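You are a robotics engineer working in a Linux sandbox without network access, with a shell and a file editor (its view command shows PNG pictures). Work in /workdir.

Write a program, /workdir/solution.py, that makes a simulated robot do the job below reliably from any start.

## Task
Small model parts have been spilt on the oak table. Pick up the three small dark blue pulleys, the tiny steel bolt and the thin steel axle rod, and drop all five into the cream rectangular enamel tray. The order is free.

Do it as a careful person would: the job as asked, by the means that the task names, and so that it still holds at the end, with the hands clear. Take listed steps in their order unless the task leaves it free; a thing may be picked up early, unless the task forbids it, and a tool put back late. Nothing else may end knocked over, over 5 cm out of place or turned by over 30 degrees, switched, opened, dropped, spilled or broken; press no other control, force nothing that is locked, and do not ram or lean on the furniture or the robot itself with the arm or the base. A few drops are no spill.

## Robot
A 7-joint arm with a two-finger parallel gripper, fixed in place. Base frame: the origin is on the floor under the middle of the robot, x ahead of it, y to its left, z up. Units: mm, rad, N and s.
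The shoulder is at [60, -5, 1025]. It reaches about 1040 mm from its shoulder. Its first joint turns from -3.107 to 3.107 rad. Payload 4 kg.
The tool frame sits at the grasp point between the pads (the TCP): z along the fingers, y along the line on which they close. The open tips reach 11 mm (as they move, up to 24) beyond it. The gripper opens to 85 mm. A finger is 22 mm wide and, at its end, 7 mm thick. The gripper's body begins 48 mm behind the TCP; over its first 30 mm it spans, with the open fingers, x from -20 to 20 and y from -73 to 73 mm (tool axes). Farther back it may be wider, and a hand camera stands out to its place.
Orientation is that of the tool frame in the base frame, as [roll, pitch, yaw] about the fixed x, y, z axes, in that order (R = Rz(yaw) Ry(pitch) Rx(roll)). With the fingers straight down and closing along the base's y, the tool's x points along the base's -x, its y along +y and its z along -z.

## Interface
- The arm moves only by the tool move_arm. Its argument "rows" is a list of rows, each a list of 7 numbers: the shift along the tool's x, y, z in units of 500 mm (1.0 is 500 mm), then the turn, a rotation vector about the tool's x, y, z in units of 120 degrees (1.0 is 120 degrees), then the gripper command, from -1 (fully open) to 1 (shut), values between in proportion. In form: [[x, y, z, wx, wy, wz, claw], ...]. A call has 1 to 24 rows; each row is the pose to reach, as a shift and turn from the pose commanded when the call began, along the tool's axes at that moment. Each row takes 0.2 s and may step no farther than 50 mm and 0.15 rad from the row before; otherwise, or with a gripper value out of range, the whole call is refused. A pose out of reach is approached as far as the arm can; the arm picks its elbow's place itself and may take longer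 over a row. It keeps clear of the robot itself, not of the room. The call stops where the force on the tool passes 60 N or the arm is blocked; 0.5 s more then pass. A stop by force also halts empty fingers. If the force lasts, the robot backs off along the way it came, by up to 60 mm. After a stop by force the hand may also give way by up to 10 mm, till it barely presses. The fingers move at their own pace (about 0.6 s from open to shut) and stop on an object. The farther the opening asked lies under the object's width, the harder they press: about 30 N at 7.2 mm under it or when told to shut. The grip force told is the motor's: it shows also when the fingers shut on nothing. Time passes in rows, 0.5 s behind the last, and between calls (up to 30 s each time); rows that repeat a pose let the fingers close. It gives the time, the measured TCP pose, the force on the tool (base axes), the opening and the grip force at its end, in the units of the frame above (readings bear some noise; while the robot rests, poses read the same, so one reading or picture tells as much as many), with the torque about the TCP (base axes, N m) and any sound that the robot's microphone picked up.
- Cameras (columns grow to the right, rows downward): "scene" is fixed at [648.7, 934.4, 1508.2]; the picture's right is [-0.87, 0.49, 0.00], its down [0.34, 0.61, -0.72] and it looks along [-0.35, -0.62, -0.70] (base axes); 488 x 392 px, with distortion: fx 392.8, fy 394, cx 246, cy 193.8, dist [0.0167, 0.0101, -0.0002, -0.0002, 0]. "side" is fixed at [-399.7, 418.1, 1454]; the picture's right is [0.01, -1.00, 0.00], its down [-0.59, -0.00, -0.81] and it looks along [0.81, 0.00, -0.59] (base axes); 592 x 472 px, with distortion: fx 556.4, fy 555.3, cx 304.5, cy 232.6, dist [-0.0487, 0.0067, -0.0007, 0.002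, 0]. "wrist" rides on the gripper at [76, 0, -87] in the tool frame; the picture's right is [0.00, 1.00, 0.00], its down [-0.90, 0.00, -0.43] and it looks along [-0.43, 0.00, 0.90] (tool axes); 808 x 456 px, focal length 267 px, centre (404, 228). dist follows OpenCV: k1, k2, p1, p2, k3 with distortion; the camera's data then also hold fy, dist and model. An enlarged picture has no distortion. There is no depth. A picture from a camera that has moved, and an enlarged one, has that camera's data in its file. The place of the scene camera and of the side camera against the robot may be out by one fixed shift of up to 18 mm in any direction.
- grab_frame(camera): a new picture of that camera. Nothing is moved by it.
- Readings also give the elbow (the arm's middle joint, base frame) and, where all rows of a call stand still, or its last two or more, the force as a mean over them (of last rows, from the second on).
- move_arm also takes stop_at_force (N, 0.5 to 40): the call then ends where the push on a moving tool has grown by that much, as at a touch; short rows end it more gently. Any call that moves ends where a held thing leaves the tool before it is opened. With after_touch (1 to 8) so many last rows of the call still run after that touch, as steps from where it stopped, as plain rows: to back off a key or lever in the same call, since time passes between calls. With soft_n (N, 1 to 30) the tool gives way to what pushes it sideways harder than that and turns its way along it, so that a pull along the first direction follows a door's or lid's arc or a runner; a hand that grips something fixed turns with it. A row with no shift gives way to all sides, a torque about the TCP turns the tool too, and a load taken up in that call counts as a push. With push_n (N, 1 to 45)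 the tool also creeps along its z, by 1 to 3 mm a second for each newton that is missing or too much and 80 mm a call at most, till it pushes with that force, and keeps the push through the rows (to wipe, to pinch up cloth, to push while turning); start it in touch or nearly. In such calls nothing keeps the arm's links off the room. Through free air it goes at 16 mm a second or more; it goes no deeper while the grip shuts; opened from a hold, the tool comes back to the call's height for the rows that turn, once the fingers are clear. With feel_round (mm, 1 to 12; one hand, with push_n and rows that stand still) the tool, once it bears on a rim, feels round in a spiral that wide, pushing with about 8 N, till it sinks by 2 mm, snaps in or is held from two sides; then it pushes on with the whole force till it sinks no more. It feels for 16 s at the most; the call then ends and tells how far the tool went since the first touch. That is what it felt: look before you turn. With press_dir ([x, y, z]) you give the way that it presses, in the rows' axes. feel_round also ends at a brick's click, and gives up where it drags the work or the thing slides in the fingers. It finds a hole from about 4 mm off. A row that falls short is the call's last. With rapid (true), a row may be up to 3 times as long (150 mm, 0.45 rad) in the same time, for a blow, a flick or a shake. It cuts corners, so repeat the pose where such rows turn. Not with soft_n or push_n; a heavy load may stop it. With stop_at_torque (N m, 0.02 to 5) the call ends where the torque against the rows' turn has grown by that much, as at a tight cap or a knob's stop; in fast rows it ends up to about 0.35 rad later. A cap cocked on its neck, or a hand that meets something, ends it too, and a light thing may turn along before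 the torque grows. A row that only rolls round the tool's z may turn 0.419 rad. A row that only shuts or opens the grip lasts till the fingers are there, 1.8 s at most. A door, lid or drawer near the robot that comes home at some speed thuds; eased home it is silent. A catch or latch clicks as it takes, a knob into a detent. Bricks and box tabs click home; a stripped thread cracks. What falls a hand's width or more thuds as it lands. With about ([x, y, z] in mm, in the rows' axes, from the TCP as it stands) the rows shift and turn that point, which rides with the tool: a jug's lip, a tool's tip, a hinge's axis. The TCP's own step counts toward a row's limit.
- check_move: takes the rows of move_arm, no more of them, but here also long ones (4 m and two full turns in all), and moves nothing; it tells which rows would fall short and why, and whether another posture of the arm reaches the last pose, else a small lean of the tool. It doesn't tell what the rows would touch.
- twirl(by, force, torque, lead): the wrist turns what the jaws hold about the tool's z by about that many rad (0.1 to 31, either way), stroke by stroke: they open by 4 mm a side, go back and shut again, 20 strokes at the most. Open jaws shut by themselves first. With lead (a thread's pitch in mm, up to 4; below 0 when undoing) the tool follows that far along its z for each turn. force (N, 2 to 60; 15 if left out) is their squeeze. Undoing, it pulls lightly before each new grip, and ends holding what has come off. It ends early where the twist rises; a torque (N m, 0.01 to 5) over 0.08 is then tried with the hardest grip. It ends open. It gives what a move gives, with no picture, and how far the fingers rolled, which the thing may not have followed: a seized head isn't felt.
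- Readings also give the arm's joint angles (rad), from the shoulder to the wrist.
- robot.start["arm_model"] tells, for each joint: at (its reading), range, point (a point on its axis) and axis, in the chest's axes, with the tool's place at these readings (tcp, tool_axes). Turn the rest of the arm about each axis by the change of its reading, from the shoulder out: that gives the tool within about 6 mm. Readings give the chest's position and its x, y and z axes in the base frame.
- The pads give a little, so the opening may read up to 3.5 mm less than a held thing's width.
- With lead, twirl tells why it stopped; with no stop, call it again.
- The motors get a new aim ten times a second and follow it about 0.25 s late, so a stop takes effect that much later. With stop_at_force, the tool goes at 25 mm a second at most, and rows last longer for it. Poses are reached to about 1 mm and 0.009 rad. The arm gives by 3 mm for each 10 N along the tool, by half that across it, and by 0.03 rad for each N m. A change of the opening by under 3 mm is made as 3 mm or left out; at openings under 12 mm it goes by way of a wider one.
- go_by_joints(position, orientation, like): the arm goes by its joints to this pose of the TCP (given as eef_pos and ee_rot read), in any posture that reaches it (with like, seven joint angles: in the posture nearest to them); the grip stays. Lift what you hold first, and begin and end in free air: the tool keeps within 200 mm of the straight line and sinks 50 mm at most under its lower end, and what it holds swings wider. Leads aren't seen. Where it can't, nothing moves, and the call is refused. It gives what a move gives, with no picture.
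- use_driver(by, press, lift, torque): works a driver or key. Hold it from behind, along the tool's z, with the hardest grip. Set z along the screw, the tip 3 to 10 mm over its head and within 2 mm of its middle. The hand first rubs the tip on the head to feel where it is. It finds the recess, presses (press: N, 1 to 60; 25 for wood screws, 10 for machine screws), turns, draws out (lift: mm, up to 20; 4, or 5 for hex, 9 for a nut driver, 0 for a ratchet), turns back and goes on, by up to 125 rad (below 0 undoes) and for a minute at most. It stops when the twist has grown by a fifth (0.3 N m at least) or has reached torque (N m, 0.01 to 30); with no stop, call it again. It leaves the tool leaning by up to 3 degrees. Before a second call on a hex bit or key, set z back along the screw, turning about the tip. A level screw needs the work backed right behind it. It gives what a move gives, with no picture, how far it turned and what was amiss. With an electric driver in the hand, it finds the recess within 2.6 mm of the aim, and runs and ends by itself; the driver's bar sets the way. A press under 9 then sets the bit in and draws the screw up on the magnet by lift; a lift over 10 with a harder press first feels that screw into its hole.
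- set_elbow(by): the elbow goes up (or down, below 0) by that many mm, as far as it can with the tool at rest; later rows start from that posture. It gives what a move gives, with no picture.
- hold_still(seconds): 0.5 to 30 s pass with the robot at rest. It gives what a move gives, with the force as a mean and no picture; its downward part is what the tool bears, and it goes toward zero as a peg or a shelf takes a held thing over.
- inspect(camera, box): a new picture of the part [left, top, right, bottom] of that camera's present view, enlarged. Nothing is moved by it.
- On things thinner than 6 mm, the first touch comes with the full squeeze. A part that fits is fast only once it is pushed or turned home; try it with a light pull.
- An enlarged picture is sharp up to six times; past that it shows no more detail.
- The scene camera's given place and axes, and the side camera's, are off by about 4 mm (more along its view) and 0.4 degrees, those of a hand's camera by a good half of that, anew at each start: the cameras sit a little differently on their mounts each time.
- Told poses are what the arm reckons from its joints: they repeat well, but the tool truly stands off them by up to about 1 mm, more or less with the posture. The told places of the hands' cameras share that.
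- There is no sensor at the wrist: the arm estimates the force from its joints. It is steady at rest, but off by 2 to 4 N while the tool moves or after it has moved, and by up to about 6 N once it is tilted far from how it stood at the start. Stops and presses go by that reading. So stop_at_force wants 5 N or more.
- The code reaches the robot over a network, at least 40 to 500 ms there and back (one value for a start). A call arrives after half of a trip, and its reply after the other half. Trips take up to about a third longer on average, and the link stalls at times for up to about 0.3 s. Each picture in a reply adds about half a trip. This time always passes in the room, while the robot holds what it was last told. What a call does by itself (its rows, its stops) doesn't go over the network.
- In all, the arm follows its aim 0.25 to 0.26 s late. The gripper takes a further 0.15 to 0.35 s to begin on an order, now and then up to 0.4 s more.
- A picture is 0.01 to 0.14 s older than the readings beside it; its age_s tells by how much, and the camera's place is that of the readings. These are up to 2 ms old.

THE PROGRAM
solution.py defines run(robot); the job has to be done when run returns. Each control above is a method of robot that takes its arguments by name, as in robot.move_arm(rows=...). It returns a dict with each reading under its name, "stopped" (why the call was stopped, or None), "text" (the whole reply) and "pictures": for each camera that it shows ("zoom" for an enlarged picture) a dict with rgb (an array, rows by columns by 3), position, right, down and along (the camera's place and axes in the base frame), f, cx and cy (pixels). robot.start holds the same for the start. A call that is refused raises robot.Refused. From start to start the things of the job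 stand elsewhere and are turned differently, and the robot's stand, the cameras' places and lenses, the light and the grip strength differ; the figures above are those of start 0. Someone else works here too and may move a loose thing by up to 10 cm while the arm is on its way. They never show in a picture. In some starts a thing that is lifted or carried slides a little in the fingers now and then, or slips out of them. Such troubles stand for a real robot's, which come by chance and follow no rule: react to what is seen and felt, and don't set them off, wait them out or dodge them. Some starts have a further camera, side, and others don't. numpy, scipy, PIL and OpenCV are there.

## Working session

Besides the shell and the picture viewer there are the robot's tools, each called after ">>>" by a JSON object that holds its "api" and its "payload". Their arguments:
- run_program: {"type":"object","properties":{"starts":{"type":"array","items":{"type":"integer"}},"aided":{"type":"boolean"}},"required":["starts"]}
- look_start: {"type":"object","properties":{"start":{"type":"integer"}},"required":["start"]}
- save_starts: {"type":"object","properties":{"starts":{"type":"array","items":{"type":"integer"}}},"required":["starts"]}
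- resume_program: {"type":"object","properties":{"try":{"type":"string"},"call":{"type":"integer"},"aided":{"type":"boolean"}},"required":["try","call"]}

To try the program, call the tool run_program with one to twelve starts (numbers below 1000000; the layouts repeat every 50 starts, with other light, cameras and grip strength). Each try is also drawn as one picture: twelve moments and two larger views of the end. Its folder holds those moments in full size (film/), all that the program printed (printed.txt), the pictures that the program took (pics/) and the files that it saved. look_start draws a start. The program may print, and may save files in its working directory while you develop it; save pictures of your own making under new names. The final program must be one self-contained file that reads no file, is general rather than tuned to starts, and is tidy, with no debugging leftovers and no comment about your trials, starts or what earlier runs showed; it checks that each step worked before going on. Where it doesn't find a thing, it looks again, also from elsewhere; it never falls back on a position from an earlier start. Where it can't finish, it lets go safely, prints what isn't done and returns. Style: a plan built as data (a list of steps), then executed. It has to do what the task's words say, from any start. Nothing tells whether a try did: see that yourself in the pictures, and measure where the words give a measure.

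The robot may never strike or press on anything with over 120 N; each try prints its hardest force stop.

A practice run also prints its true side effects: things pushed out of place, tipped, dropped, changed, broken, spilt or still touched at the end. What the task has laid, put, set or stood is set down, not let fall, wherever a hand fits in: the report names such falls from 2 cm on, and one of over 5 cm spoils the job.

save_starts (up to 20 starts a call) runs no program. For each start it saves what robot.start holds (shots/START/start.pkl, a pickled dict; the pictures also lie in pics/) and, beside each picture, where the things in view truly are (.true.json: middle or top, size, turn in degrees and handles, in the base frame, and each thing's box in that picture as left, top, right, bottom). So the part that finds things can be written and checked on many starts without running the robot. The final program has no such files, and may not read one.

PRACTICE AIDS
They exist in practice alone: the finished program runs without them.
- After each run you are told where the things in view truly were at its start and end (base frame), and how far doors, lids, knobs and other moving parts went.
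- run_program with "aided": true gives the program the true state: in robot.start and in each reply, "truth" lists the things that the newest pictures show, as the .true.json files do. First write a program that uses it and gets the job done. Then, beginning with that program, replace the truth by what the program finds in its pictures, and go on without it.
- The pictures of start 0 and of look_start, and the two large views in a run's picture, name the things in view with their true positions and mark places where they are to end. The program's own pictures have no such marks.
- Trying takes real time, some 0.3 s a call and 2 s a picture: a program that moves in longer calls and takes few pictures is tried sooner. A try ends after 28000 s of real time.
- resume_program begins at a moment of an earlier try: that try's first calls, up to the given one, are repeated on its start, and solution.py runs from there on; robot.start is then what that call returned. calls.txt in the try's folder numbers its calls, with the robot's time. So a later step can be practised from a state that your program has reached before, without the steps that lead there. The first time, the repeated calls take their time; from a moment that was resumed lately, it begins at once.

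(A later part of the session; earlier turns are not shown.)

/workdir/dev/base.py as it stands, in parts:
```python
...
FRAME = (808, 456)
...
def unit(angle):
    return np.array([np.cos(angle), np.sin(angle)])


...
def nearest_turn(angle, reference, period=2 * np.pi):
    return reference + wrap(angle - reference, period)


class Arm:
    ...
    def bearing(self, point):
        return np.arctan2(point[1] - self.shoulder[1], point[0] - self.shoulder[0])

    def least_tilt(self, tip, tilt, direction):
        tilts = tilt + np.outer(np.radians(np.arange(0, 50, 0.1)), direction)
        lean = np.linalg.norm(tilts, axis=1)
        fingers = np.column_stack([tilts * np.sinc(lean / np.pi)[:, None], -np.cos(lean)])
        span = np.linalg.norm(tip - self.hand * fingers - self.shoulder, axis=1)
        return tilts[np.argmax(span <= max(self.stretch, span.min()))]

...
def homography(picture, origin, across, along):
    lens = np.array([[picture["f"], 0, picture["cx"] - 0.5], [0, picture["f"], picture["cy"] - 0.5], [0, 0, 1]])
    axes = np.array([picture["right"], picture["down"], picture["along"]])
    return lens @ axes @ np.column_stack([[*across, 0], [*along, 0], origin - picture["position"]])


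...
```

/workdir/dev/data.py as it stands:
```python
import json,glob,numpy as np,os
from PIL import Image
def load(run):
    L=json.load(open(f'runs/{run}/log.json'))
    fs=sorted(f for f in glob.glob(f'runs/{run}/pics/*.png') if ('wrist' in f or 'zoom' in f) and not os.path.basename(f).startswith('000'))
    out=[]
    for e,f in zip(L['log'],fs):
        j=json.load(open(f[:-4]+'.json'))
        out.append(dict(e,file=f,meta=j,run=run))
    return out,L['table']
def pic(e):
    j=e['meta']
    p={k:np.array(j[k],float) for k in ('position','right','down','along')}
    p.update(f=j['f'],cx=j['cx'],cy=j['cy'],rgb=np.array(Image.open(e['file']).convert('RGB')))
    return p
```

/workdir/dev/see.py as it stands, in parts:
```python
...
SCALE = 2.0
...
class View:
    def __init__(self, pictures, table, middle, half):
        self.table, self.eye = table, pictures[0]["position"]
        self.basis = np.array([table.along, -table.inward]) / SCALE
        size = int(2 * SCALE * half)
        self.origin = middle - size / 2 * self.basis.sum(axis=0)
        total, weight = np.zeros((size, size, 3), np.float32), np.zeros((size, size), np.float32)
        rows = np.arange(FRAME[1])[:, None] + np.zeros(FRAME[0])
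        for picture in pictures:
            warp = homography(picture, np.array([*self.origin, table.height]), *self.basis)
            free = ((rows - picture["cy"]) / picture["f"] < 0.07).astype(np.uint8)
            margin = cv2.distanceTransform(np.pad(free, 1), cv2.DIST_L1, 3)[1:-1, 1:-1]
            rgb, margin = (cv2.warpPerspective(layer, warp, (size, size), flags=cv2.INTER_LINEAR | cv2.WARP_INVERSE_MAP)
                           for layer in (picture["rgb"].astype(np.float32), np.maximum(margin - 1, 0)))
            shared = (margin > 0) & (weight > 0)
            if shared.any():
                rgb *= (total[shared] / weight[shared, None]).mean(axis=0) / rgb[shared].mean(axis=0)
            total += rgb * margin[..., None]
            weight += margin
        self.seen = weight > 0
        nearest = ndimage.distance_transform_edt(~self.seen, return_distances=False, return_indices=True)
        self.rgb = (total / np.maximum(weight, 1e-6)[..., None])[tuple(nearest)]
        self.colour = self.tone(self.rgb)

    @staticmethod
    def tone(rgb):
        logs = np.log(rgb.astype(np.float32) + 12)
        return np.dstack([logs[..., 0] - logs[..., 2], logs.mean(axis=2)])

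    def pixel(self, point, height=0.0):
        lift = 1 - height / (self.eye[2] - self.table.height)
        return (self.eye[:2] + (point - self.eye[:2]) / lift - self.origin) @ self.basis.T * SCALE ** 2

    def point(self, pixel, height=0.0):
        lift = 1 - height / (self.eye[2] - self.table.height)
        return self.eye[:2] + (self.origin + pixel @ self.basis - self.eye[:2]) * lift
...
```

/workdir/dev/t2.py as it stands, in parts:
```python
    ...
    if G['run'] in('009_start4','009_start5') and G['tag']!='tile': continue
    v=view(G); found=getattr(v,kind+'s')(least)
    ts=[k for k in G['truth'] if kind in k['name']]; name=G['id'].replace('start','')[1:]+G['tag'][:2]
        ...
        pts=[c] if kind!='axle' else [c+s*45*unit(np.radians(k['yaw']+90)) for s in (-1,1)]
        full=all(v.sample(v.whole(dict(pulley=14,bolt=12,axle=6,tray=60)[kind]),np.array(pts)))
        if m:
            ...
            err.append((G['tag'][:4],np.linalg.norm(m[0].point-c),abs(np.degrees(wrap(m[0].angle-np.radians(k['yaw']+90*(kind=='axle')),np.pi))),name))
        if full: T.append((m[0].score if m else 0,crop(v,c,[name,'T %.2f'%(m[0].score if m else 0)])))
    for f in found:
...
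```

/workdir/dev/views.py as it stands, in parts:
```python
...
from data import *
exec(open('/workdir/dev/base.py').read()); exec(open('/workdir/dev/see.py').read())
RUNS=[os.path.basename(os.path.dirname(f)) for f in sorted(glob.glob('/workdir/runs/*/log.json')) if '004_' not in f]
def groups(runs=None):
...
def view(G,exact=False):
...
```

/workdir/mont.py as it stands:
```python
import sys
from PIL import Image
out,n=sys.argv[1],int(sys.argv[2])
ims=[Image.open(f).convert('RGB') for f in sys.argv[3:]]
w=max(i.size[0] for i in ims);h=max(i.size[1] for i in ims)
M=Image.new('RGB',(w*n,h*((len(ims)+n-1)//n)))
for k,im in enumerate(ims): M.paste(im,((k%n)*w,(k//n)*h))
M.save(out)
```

View /workdir/v/a.png

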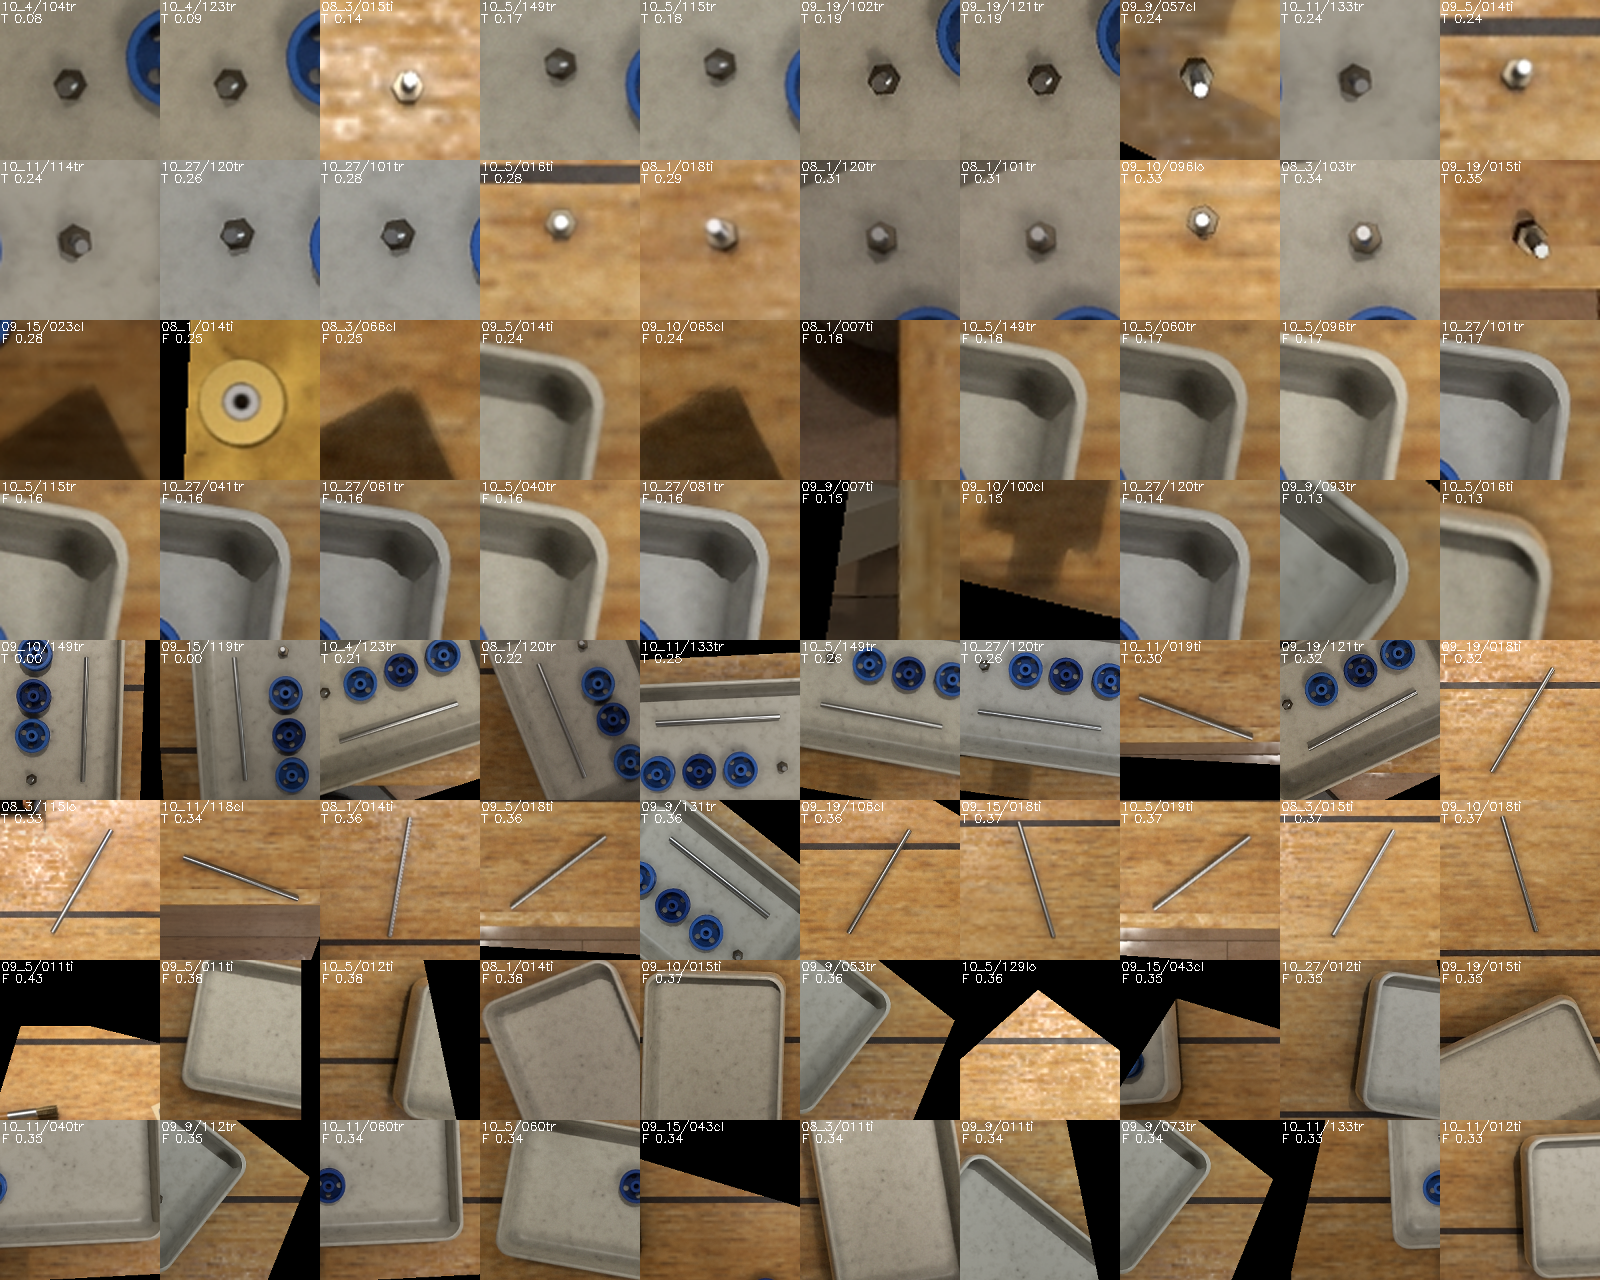

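```bash
cd /workdir; python3 - <<'E'
s=open('dev/see.py').read()
s=s.replace('''        self.colour = self.tone(self.rgb)
''','''        self.colour = self.tone(self.rgb)
        depth = self.origin @ table.inward - table.edge - np.arange(size)[:, None] / SCALE
        self.top = self.seen & (depth > 0)
        red, green, blue = cv2.split(cv2.GaussianBlur(self.rgb, (0, 0), 0.7))
        cues = [np.log((red + 12) / (blue + 12)), red - blue]
        bare = np.maximum(*(cue / np.percentile(cue[self.top], 75) for cue in cues))
        hue = (green - blue) / np.maximum(red - blue, 20)
        brass = (hue - np.median(hue[self.top & (bare > 0.8)]) - 0.1) / 0.06
        self.foreign = np.clip(np.maximum((0.8 - bare) / 0.4, brass), 0, 1).astype(np.float32)
        self.foreign[~self.top] = 1
        seams = cv2.morphologyEx(cv2.dilate(self.foreign, np.ones((3, 1))), cv2.MORPH_OPEN, np.ones((1, int(130 * SCALE) | 1)))
        self.loose = np.maximum(self.foreign - seams, 0)
''')
open('dev/see.py','w').write(s)
E
cat > dev/t3.py <<'E'
from views import *
ims=[]
for G in groups():
    if G['id'].replace('start','')[1:] in sys.argv[1:]:
        v=view(G); f=lambda a: cv2.resize(np.clip(a,0,255).astype(np.uint8),(530,530),interpolation=cv2.INTER_AREA)
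        ims.append(np.hstack([f(v.rgb*v.seen[...,None]),f(np.dstack([v.foreign*255]*3)),f(np.dstack([v.loose*255]*3))]))
Image.fromarray(np.vstack(ims)).save('/workdir/v/a.png')
E
python3 dev/t3.py 08_3/015 08_1/014 09_15/014
```

```text
(no output)
```

View /workdir/v/a.png

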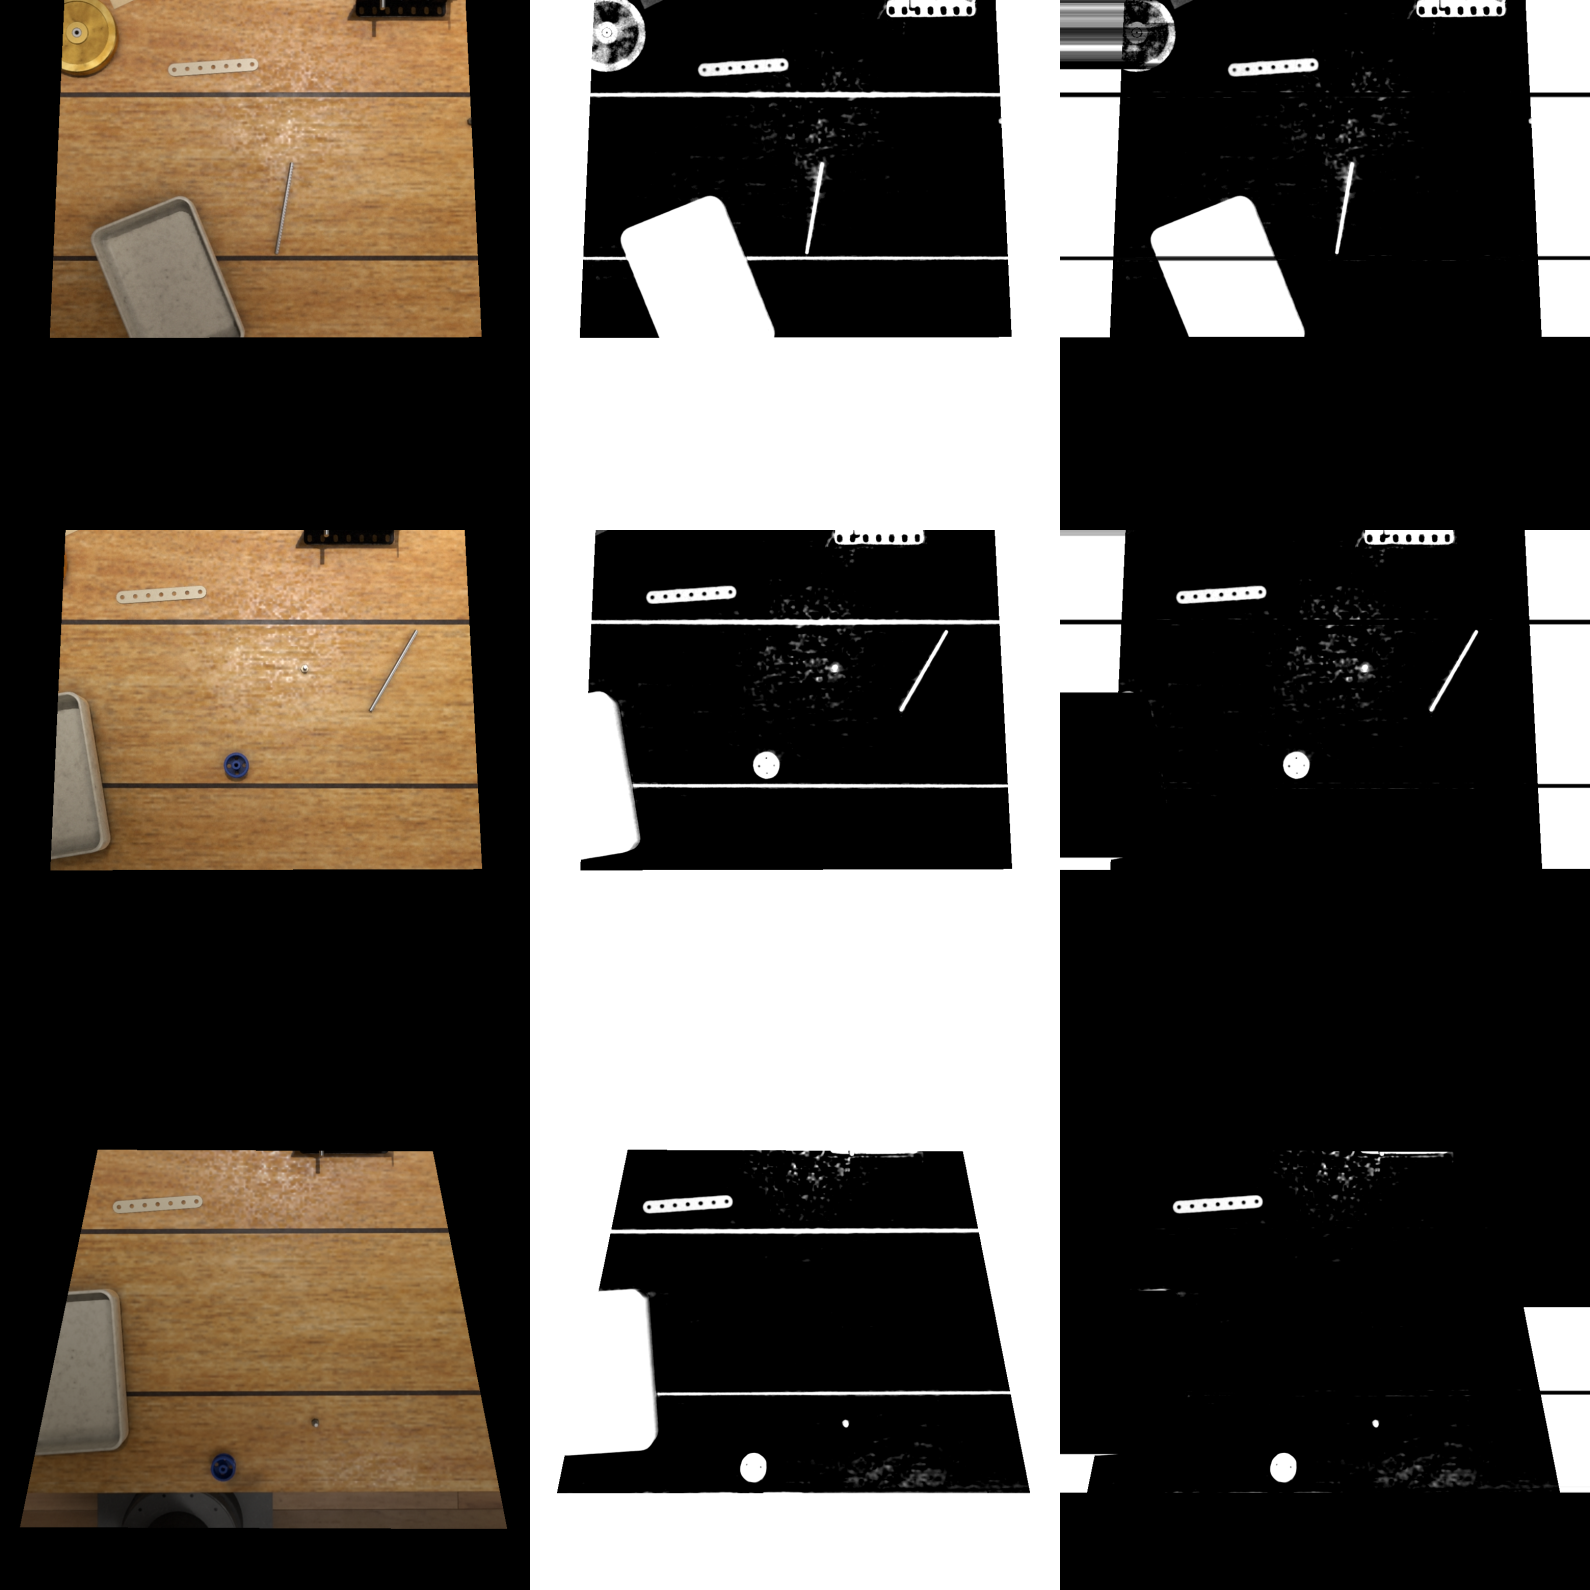

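```bash
cd /workdir; cat > dev/see.py <<'E'
from scipy import ndimage

SCALE = 2.0
TRAY = np.array([150.0, 100.0])
RIM = 25.0
AXLE = 90.0


class Thing(namedtuple("Thing", "kind point angle score")):
    @property
    def basis(self):
        return np.array([unit(self.angle), unit(self.angle + np.pi / 2)])


class Table(namedtuple("Table", "height angle edge")):
    @property
    def along(self):
        return unit(self.angle - np.pi / 2)

    @property
    def inward(self):
        return unit(self.angle)


def ring(inner, outer):
    span = np.arange(-int(outer * SCALE), int(outer * SCALE) + 1) / SCALE
    radius = np.hypot(span, span[:, None])
    kernel = ((radius >= inner) & (radius <= outer)).astype(np.float32)
    return kernel / kernel.sum()


def opened(layer, width, height):
    return cv2.morphologyEx(layer, cv2.MORPH_OPEN, np.ones((int(height * SCALE) | 1, int(width * SCALE) | 1)))


def peaks(score, least, apart):
    while score.max() > least:
        row, col = np.unravel_index(score.argmax(), score.shape)
        yield np.array([col, row], float), float(score[row, col])
        cv2.circle(score, (int(col), int(row)), int(apart * SCALE), 0, -1)


def distinct(things, apart):
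    kept = []
    for thing in sorted(things, key=lambda thing: -thing.score):
        if all(np.linalg.norm(thing.point - other.point) > apart for other in kept):
            kept.append(thing)
    return kept


def lattice(xs, ys):
    return np.stack(np.meshgrid(xs, ys), axis=-1)


class View:
    def __init__(self, pictures, table, middle, half):
        self.table, self.eye = table, pictures[0]["position"]
        self.basis = np.array([table.along, -table.inward]) / SCALE
        size = int(2 * SCALE * half)
        self.origin = middle - size / 2 * self.basis.sum(axis=0)
        total, weight = np.zeros((size, size, 3), np.float32), np.zeros((size, size), np.float32)
        rows = np.arange(FRAME[1])[:, None] + np.zeros(FRAME[0])
        for picture in pictures:
            warp = homography(picture, np.array([*self.origin, table.height]), *self.basis)
            free = ((rows - picture["cy"]) / picture["f"] < 0.07).astype(np.uint8)
            margin = cv2.distanceTransform(np.pad(free, 1), cv2.DIST_L1, 3)[1:-1, 1:-1]
            rgb, margin = (cv2.warpPerspective(layer, warp, (size, size), flags=cv2.INTER_LINEAR | cv2.WARP_INVERSE_MAP)
                           for layer in (picture["rgb"].astype(np.float32), np.maximum(margin - 1, 0)))
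            shared = (margin > 0) & (weight > 0)
            if shared.any():
                rgb *= (total[shared] / weight[shared, None]).mean(axis=0) / rgb[shared].mean(axis=0)
            total += rgb * margin[..., None]
            weight += margin
        self.rgb = total / np.maximum(weight, 1e-6)[..., None]
        self.seen = weight > 0
        self.room = cv2.distanceTransform(np.pad(self.seen.astype(np.uint8), 1), cv2.DIST_L2, 3)[1:-1, 1:-1] / SCALE
        depth = self.origin @ table.inward - table.edge - np.arange(size)[:, None] / SCALE
        self.top = (self.room > 1) & (depth > 5)

        red, green, blue = cv2.split(cv2.GaussianBlur(self.rgb, (0, 0), 0.7))
        self.warmth = np.log((red + 12) / (blue + 12))
        bare = np.maximum(*(cue / np.percentile(cue[self.top], 80) for cue in (self.warmth, red - blue)))
        oak = self.top & (bare > 0.8)
        hue = (green - blue) / np.maximum(red - blue, 20)
        brass = (hue - np.median(hue[oak]) - 0.1) / 0.06
        self.light = green / np.median(green[oak])
        foreign = np.where(self.top, np.clip(np.maximum((0.8 - bare) / 0.4, brass), 0, 1), 1).astype(np.float32)
        seams = opened(cv2.dilate(foreign, np.ones((3, 1))), 130, 0)
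        self.clutter = np.maximum(foreign - seams, opened(foreign, 0, 7)) * self.top

    def lift(self, height):
        return 1 - height / (self.eye[2] - self.table.height)

    def pixel(self, point, height=0.0):
        return (self.eye[:2] + (point - self.eye[:2]) / self.lift(height) - self.origin) @ self.basis.T * SCALE ** 2

    def point(self, pixel, height=0.0):
        return self.eye[:2] + (self.origin + pixel @ self.basis - self.eye[:2]) * self.lift(height)

    def sample(self, layer, points, height=0.0):
        pixels = self.pixel(points, height)
        return ndimage.map_coordinates(layer, [pixels[..., 1], pixels[..., 0]], order=1)

    def turned(self, layer, shrink, step):
        small = cv2.resize(layer, None, fx=1 / shrink, fy=1 / shrink, interpolation=cv2.INTER_AREA)
        for degrees in np.arange(0, 180, step):
            turn = cv2.getRotationMatrix2D(((len(small) - 1) / 2,) * 2, float(degrees), 1)
            way = unit(np.radians(degrees)) @ self.basis
            back = cv2.invertAffineTransform(turn) * shrink
            back[:, 2] += (shrink - 1) / 2
            yield cv2.warpAffine(small, turn, small.shape[:2]), np.arctan2(way[1], way[0]), back

    def marks(self):
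        light = np.log(self.light + 0.1)
        ground = cv2.medianBlur(np.clip(light * 60 + 160, 0, 255).astype(np.uint8), int(20 * SCALE) | 1)
        return np.clip(np.abs(light - (ground - 160.0) / 60) / 0.3, 0, 1).astype(np.float32) * self.seen

    def pulleys(self, least=0.45):
        blue = np.clip((-self.warmth - 0.1) / 0.15, 0, 1)
        score = (cv2.filter2D(blue, -1, ring(0, 12)) - cv2.filter2D(blue, -1, ring(13, 17))) * (self.room > 12)
        return [Thing("pulley", self.point(pixel, 5), 0.0, value) for pixel, value in peaks(score, least, 18)]

    def bolts(self, least=0.3, layer=None):
        layer = self.clutter if layer is None else layer
        around = cv2.dilate(cv2.GaussianBlur(layer, (0, 0), 1.5 * SCALE), (ring(9, 10) > 0).astype(np.uint8))
        score = (cv2.filter2D(layer, -1, ring(0, 3.5)) - around) * (self.room > 10)
        found = []
        for pixel, value in peaks(score, least, 10):
            points = self.point(pixel, 3) + lattice(*[np.arange(-6, 6.1, 0.5)] * 2).reshape(-1, 2)
            weights = self.sample(layer, points, 3) ** 2
            found.append(Thing("bolt", weights @ points / weights.sum(), 0.0, value))
        return found

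    def axles(self, least=0.3, layer=None):
        layer = self.clutter if layer is None else layer
        found = []
        for turned, angle, back in self.turned(layer, SCALE, 2.5):
            piece = cv2.blur(turned, (25, 3))
            ridge = piece - np.maximum(np.roll(piece, 5, 0), np.roll(piece, -5, 0))
            line = np.minimum(ridge, np.minimum(np.roll(ridge, 28, 1), np.roll(ridge, -28, 1)))
            beyond = np.maximum(np.roll(ridge, 62, 1), np.roll(ridge, -62, 1))
            _, score, _, place = cv2.minMaxLoc(line - np.maximum(beyond, 0))
            if score > least:
                found.append(Thing("axle", self.point(back @ [*place, 1], 2), angle, score))
        return [self.straightened(axle, layer) for axle in distinct(found, 8)]

    def straightened(self, axle, layer):
        xs, ys = np.arange(-60, 60.1, 0.5), np.arange(-4, 4.1, 0.5)
        strip = self.sample(layer, axle.point + lattice(xs, ys) @ axle.basis, 2)
        ridge = strip[4:-4].mean(axis=0) - np.minimum(strip[0], strip[-1])
        shift = xs[np.convolve(ridge - 0.4 * np.median(ridge), np.abs(xs) < AXLE / 2, "same").argmax()]
        body = np.abs(xs - shift) < AXLE / 2 - 3
        middles = ys @ strip / (strip.sum(axis=0) + 1e-6)
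        slope, offset = np.polyfit(xs[body] - shift, middles[body], 1, w=np.maximum(ridge[body], 1e-3))
        return axle._replace(point=axle.point + [shift, offset] @ axle.basis, angle=axle.angle + slope)

    def trays(self, least=0.45):
        cream = self.clutter * (self.light > 0.3)
        layers = np.dstack([cream, self.top - cream, self.top - self.clutter, self.clutter]).astype(np.float32)
        sizes = [tuple(int(side) | 1 for side in (TRAY / self.lift(RIM) + 2 * grow) / 2) for grow in (-12, 0, 12)]
        found = []
        for turned, angle, back in self.turned(layers, 2 * SCALE, 2.0):
            core, body, apron = (cv2.boxFilter(turned, -1, size, normalize=False, borderType=cv2.BORDER_CONSTANT) for size in sizes)
            inner, outer = body - core, apron - body
            score = inner[..., 0] + outer[..., 2] - 2 * (body[..., 1] + outer[..., 3])
            _, score, _, place = cv2.minMaxLoc(score / (np.prod(sizes[2]) - np.prod(sizes[0])))
            if score > least:
                found.append(Thing("tray", self.point(back @ [*place, 1], RIM), angle, score))
        return distinct(found, 100)
E
python3 - <<'E'
s=open('/workdir/dev/t2.py').read()
s=s.replace("full=all(v.sample(v.whole(dict(pulley=14,bolt=12,axle=6,tray=60)[kind]),np.array(pts)))","full=all(v.sample(v.room,np.array(pts))>dict(pulley=14,bolt=12,axle=6,tray=0)[kind])")
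s=s.replace("v=view(G); found=getattr(v,kind+'s')(least)","""v=view(G); tr=[k for k in G['truth'] if 'tray' in k['name']]
    def inside(p):
        if not tr: return False
        d=(p-tr[0]['centre'][:2])@Thing(0,0,np.radians(tr[0]['yaw']),0).basis.T
        return abs(d[0])<66 and abs(d[1])<41
    if kind in('bolt','axle') and G['tag'].startswith('tray'): found=[f for f in getattr(v,kind+'s')(least,v.marks()) if inside(f.point)]
    else: found=getattr(v,kind+'s')(least)""")
s=s.replace("        if full: T.app","        if kind in('bolt','axle') and inside(c)!=G['tag'].startswith('tray'): full=False\n        if full: T.app")
open('/workdir/dev/t2.py','w').write(s)
E
(python3 dev/t2.py axle 0.1 120 > /tmp/p.txt &  python3 dev/t2.py bolt 0.1 40; python3 dev/t2.py tray 0.2 260 2>&1; wait; cat /tmp/p.txt); python3 mont.py v/a.png 1 v/bolt.png v/axle.png
```

```text
Traceback (most recent call last):
  File "/workdir/dev/t2.py", line 15, in <module>
    v=view(G); tr=[k for k in G['truth'] if 'tray' in k['name']]
  File "/workdir/dev/views.py", line 24, in view
    return View(ps,t,c,260 if len(ps)==2 else 160)
  File "<string>", line 82, in __init__
  File "<string>", line 82, in <genexpr>
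IndexError: index -1 is out of bounds for axis 0 with size 0Traceback (most recent call last):
  File "/workdir/dev/t2.py", line 15, in <module>
    v=view(G); tr=[k for k in G['truth'] if 'tray' in k['name']]
  File "/workdir/dev/views.py", line 24, in view
    return View(ps,t,c,260 if len(ps)==2 else 160)
  File "<string>", line 82, in __init__
  File "<string>", line 82, in <genexpr>
    return _quantile_unchecked(
        a, q, axis, out, overwrite_input, method, keepdims, weights)
    return _ureduce(a,
                    func=_quantile_ureduce_func,
    ...<5 lines>...
                    overwrite_input=overwrite_input,
                    method=method)
    r = func(a, **kwargs)
    result = _quantile(arr,
                       quantiles=q,
    ...<2 lines>...
                       out=out,
                       weights=wgt)
    slices_having_nans = np.isnan(arr[-1, ...])
                                  ~~~^^^^^^^^^
IndexError: index -1 is out of bounds for axis 0 with size 0
Traceback (most recent call last):
  File "/workdir/dev/t2.py", line 15, in <module>
    v=view(G); tr=[k for k in G['truth'] if 'tray' in k['name']]
  File "/workdir/dev/views.py", line 24, in view
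    return View(ps,t,c,260 if len(ps)==2 else 160)
  File "<string>", line 82, in __init__
  File "<string>", line 82, in <genexpr>
IndexError: index -1 is out of bounds for axis 0 with size 0
```

View /workdir/v/a.png

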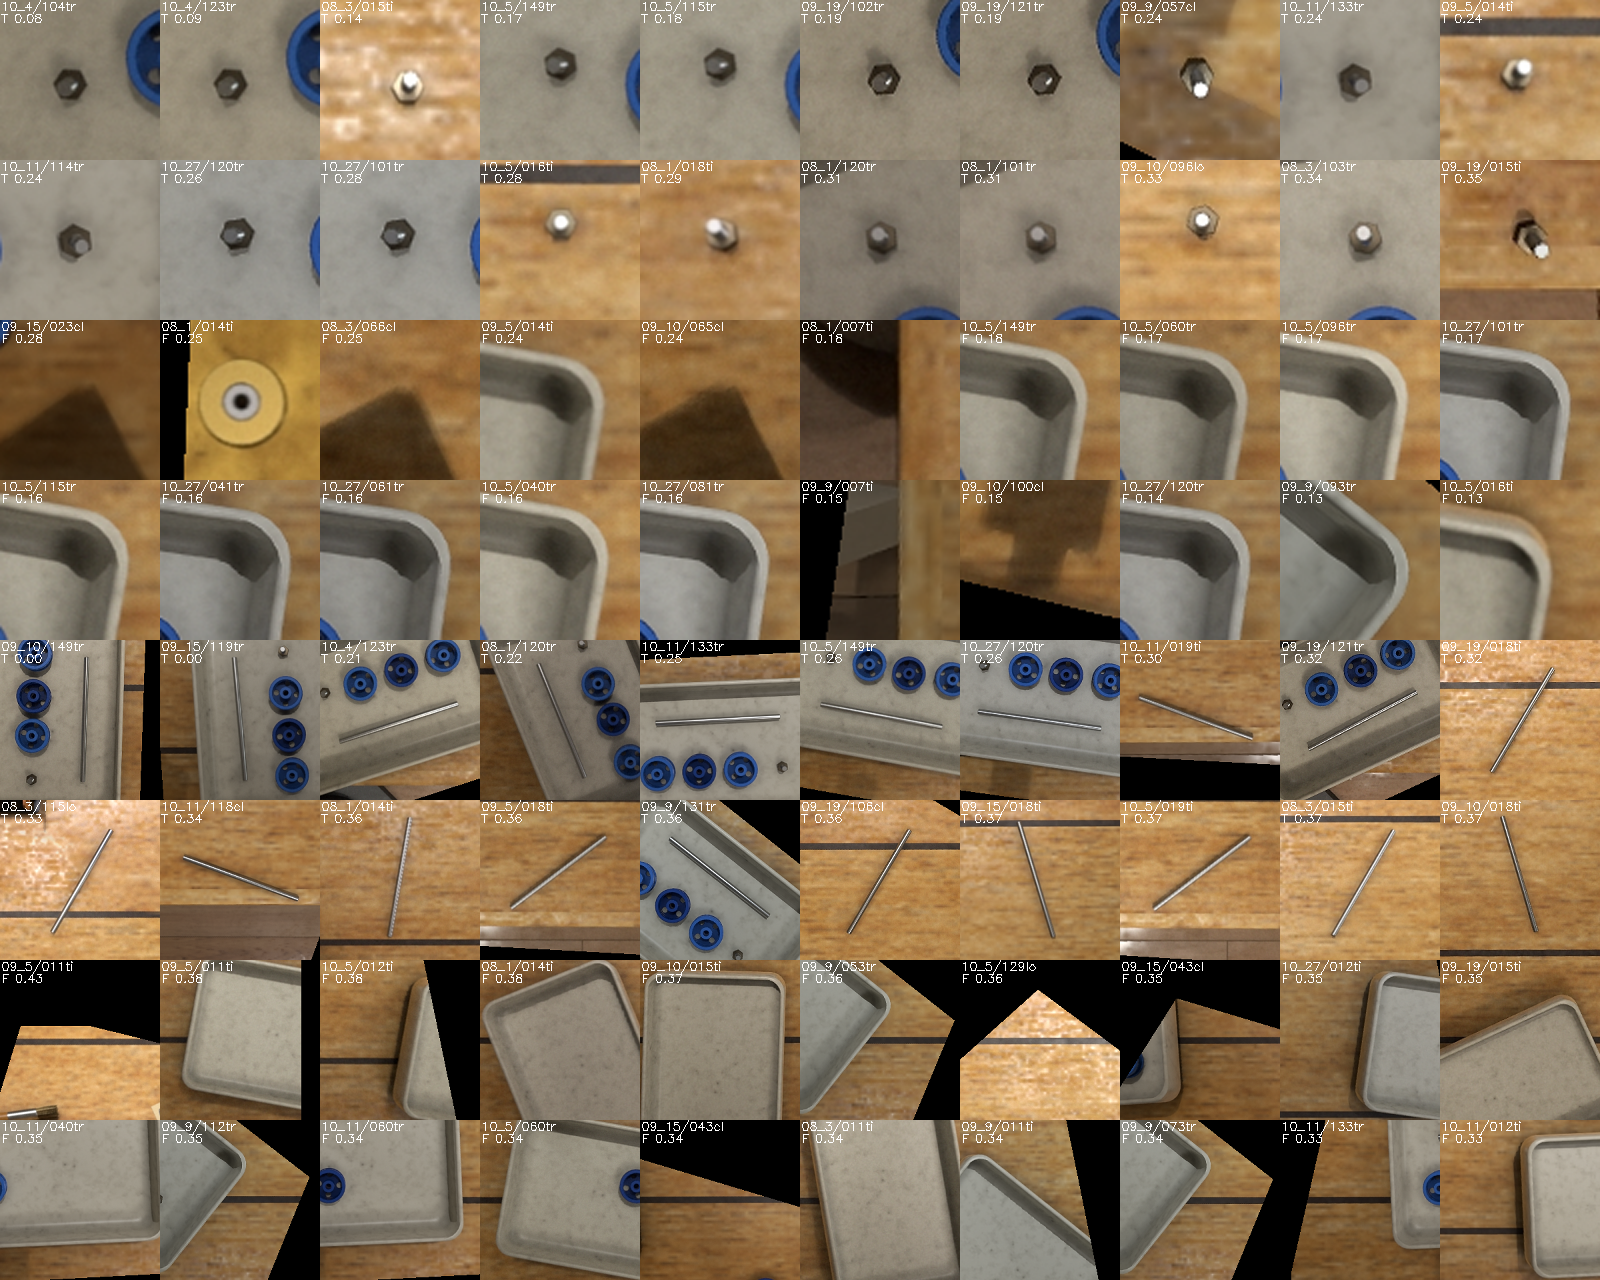

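View /workdir/v/tray.png

```text
The path /workdir/v/tray.png does not exist. Please provide a valid path.
```

```bash
cd /workdir; python3 - <<'E'
s=open('dev/see.py').read()
s=s.replace('''        bare = np.maximum(*(cue / np.percentile(cue[self.top], 80) for cue in (self.warmth, red - blue)))
        oak = self.top & (bare > 0.8)
''','''        bare = np.maximum(self.warmth / typical(self.warmth[self.top], 80, 0.2), (red - blue) / typical((red - blue)[self.top], 80, 10))
        oak = self.top & (bare > 0.8)
''')
s=s.replace("np.median(hue[oak])","typical(hue[oak], 50, 0.1)").replace("np.median(green[oak])","typical(green[oak], 50, 10)")
s=s.replace('''def lattice''','''def typical(values, percent, least):
    return max(least, float(np.percentile(values, percent))) if values.size else least


def lattice''')
open('dev/see.py','w').write(s)
E
cat > dev/all.sh <<'E'
cd /workdir
(python3 dev/t2.py axle 0.1 120 $@ > /tmp/p.txt 2>&1 &  python3 dev/t2.py bolt 0.1 40 $@; python3 dev/t2.py tray 0.2 260 $@ 2>&1; wait; cat /tmp/p.txt) 2>&1 | tail -40; python3 mont.py v/a.png 1 v/bolt.png v/axle.png
E
sh dev/all.sh
```

```text
47 [0.48 0.63 0.67 0.67 0.71 0.73 0.75 0.76 0.77 0.77 0.79 0.79 0.8  0.8
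 0.81 0.81 0.81 0.81 0.81 0.81 0.81 0.82 0.82 0.82 0.83 0.83 0.84 0.84
 0.84 0.84] 
 400 [0.49 0.48 0.47 0.42 0.4  0.4  0.38 0.37 0.37 0.35 0.34 0.34 0.33 0.33
 0.33 0.32 0.32 0.31 0.3  0.3  0.3  0.3  0.29 0.29 0.29 0.28 0.28 0.28
 0.28 0.27] 40.65386986732483
tray 19 err mean 1.6 worst 3.5 10_5/149tr angle 77.0 09_10/149tr
lost 1 err mean 5.1 worst 5.1 09_10/096lo angle 90.0 09_10/096lo
clos 15 err mean 2.4 worst 4.2 09_10/086cl angle 90.0 09_19/086cl
tile 14 err mean 3.2 worst 5.9 09_10/015ti angle 90.0 09_19/018ti
118 [0.   0.23 0.23 0.24 0.25 0.26 0.27 0.27 0.27 0.27 0.27 0.29 0.29 0.29
 0.29 0.29 0.29 0.3  0.31 0.31 0.32 0.32 0.32 0.32 0.32 0.32 0.32 0.33
 0.34 0.34] 
 2 [0.22 0.21] 96.45782327651978
carr 49 err mean 2.2 worst 4.1 09_10/142ca angle 2.0 10_4/116ca
clos 2 err mean 2.4 worst 4.3 09_10/086cl angle 0.2 10_27/024cl
tile 20 err mean 3.9 worst 7.9 09_10/015ti angle 4.4 09_5/011ti
lost 3 err mean 5.7 worst 7.1 09_10/096lo angle 1.8 09_10/096lo
tray 49 err mean 2.2 worst 4.2 10_5/115tr angle 2.0 10_4/123tr
36 [0.51 0.51 0.54 0.56 0.57 0.6  0.66 0.67 0.68 0.71 0.71 0.72 0.73 0.73
 0.75 0.76 0.77 0.77 0.8  0.81 0.81 0.82 0.82 0.83 0.85 0.85 0.85 0.86
 0.87 0.87] 
 213 [0.77 0.76 0.75 0.71 0.7  0.69 0.67 0.67 0.65 0.65 0.65 0.64 0.59 0.58
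 0.58 0.56 0.53 0.53 0.53 0.51 0.49 0.48 0.48 0.48 0.47 0.46 0.44 0.44
 0.42 0.41] 71.50991678237915
tile 14 err mean 3.7 worst 9.8 08_3/019ti angle 0.9 08_1/014ti
clos 13 err mean 2.6 worst 6.2 08_3/086cl angle 0.6 09_19/106cl
lost 3 err mean 3.7 worst 5.7 09_10/129lo angle 0.5 10_5/129lo
tray 9 err mean 2.3 worst 3.8 10_5/149tr angle 0.7 10_4/123tr
```

View /workdir/v/a.png

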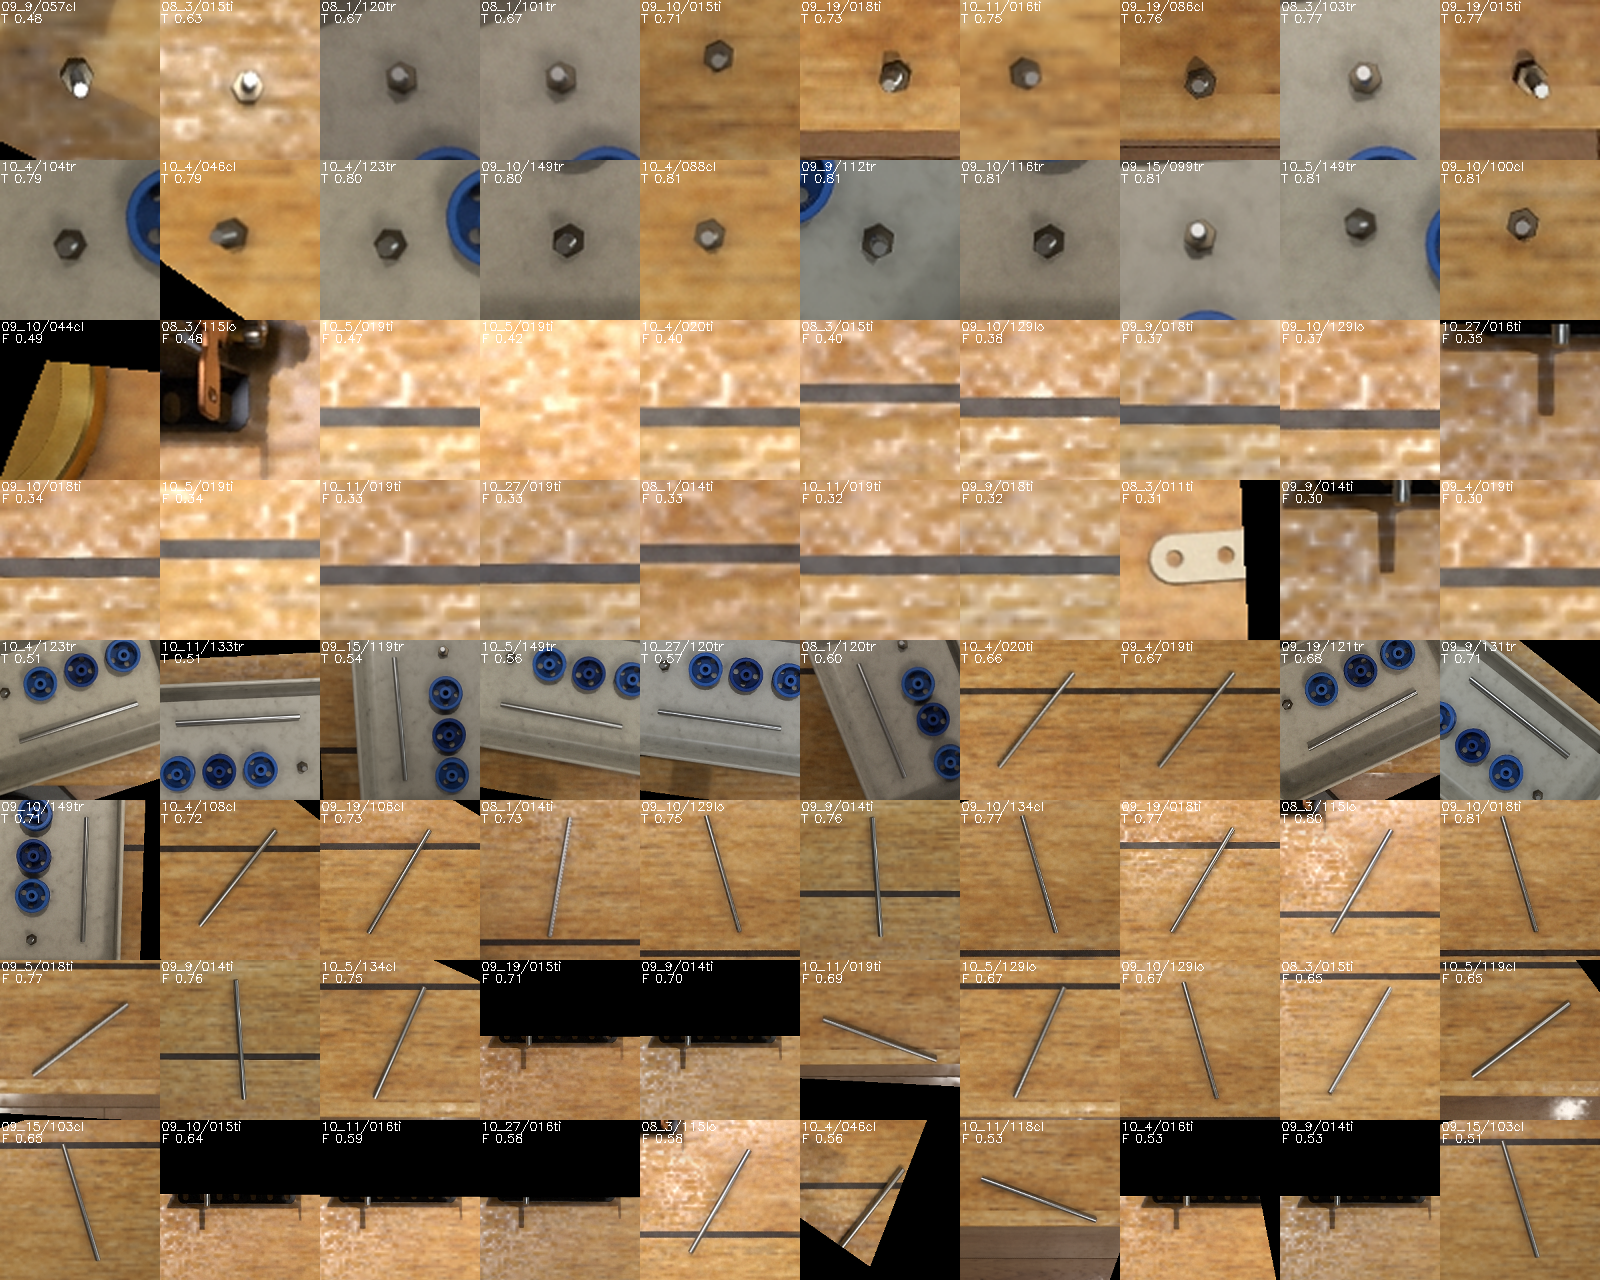

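View /workdir/v/tray.png

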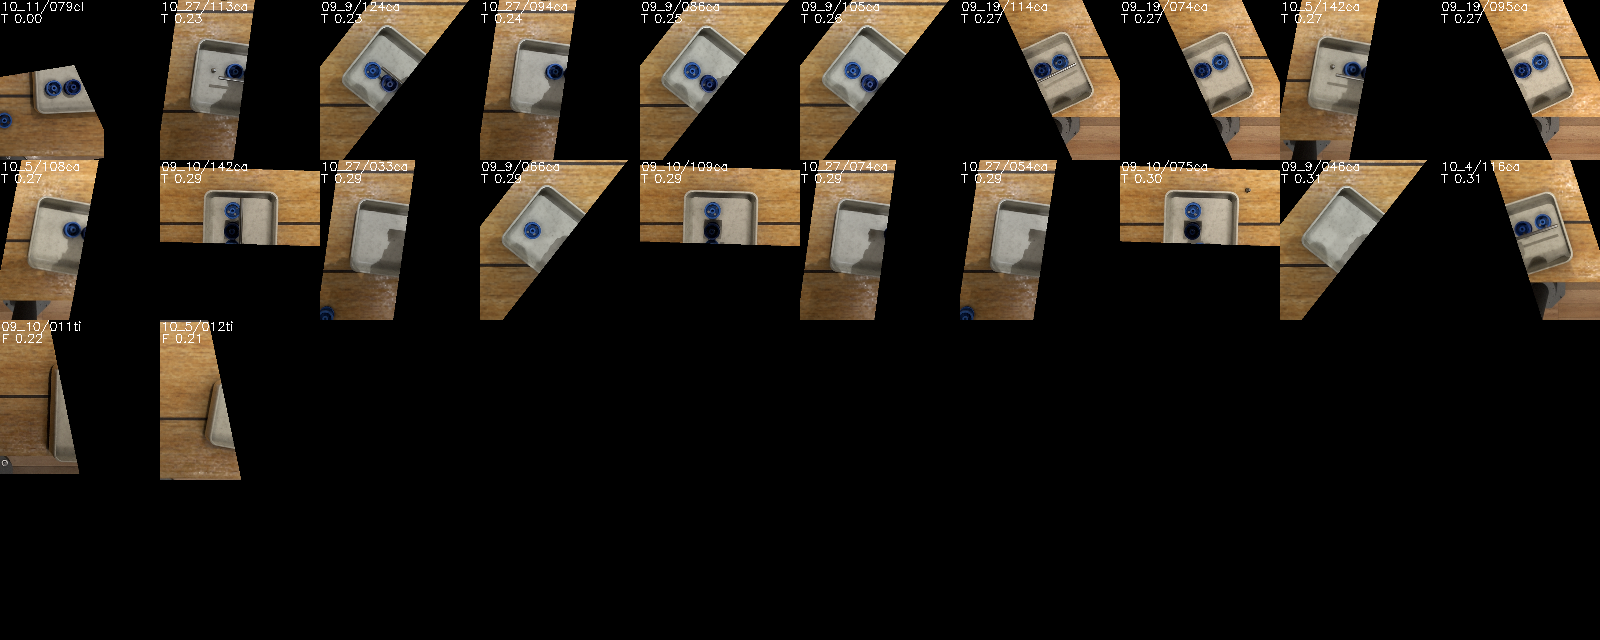

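```bash
cd /workdir; cat > dev/t4.py <<'E'
from views import *
import pickle
class R: pass
for i in range(30):
    r=R(); r.start=pickle.load(open(f'shots/{i}/start.pkl','rb')); arm=Arm(r)
    th={}
    for f in glob.glob(f'shots/{i}/pics/*.true.json'):
        for t in json.load(open(f))['things']: th[t['name']]=t
    if 'medium steel axle' not in th: print(i,'no axle'); continue
    t=th['medium steel axle']; c=np.array(t['centre'][:2]); b=arm.bearing(c); h=nearest_turn(np.radians(t['yaw']+90),b,np.pi)
    rr=np.linalg.norm(c-arm.shoulder[:2])
    if rr<715: continue
    side=unit(nearest_turn(h+np.pi/2,b,np.pi)); out=''
    for off in (0,-15,-25):
        out+=' | off %d:'%off
        for cross in (0,2,4):
            p=np.array([*(c+off*unit(h)),760]); tilt=arm.least_tilt(p,np.radians(cross)*side,unit(h))
            ok=np.allclose(arm.least_tilt(p,tilt,unit(b)),tilt)
            out+=' %4s'%('%.0f'%np.degrees(tilt@unit(h)) if ok else '-')
    print(i,'r %.0f rel %.0f v %.0f'%(rr,np.degrees(h-b),c@unit(np.pi/4)),out, arm.stretch.round(1), arm.hand.round(1))
E
python3 dev/t4.py
```

```text
2 r 786 rel -69 v 738  | off 0:    -   35   22 | off -15:    -   32   20 | off -25:    -   30   18 729.2 333.5
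3 r 753 rel -8 v 740  | off 0:    5    5    4 | off -15:    2    2    2 | off -25:    0    0   -0 729.3 333.5
4 r 741 rel 8 v 557  | off 0:    3    2    2 | off -15:    0    0    0 | off -25:    0    0    0 729.2 333.5
8 r 771 rel -11 v 748  | off 0:    8    8    7 | off -15:    5    5    5 | off -25:    4    3    3 729.2 333.5
10 r 727 rel 51 v 639  | off 0:    0    0    0 | off -15:    0    0    0 | off -25:    0    0    0 729.3 333.5
15 r 765 rel 55 v 646  | off 0:   12    9    6 | off -15:   10    6    3 | off -25:    8    5    2 729.2 333.5
18 r 775 rel 49 v 776  | off 0:   13   11    8 | off -15:   11    8    6 | off -25:    9    6    4 729.3 333.5
19 r 787 rel 1 v 712  | off 0:   10   10   10 | off -15:    8    8    8 | off -25:    6    6    6 729.2 333.5
20 r 724 rel 25 v 651  | off 0:    0    0    0 | off -15:    0    0    0 | off -25:    0    0    0 729.2 333.5
28 r 791 rel 52 v 726  | off 0:   20   16   13 | off -15:   17   14   11 | off -25:   15   12    9 729.2 333.5
29 r 728 rel 22 v 718  | off 0:    0   -0   -0 | off -15:    0   -0   -0 | off -25:    0   -0   -0 729.2 333.5
```

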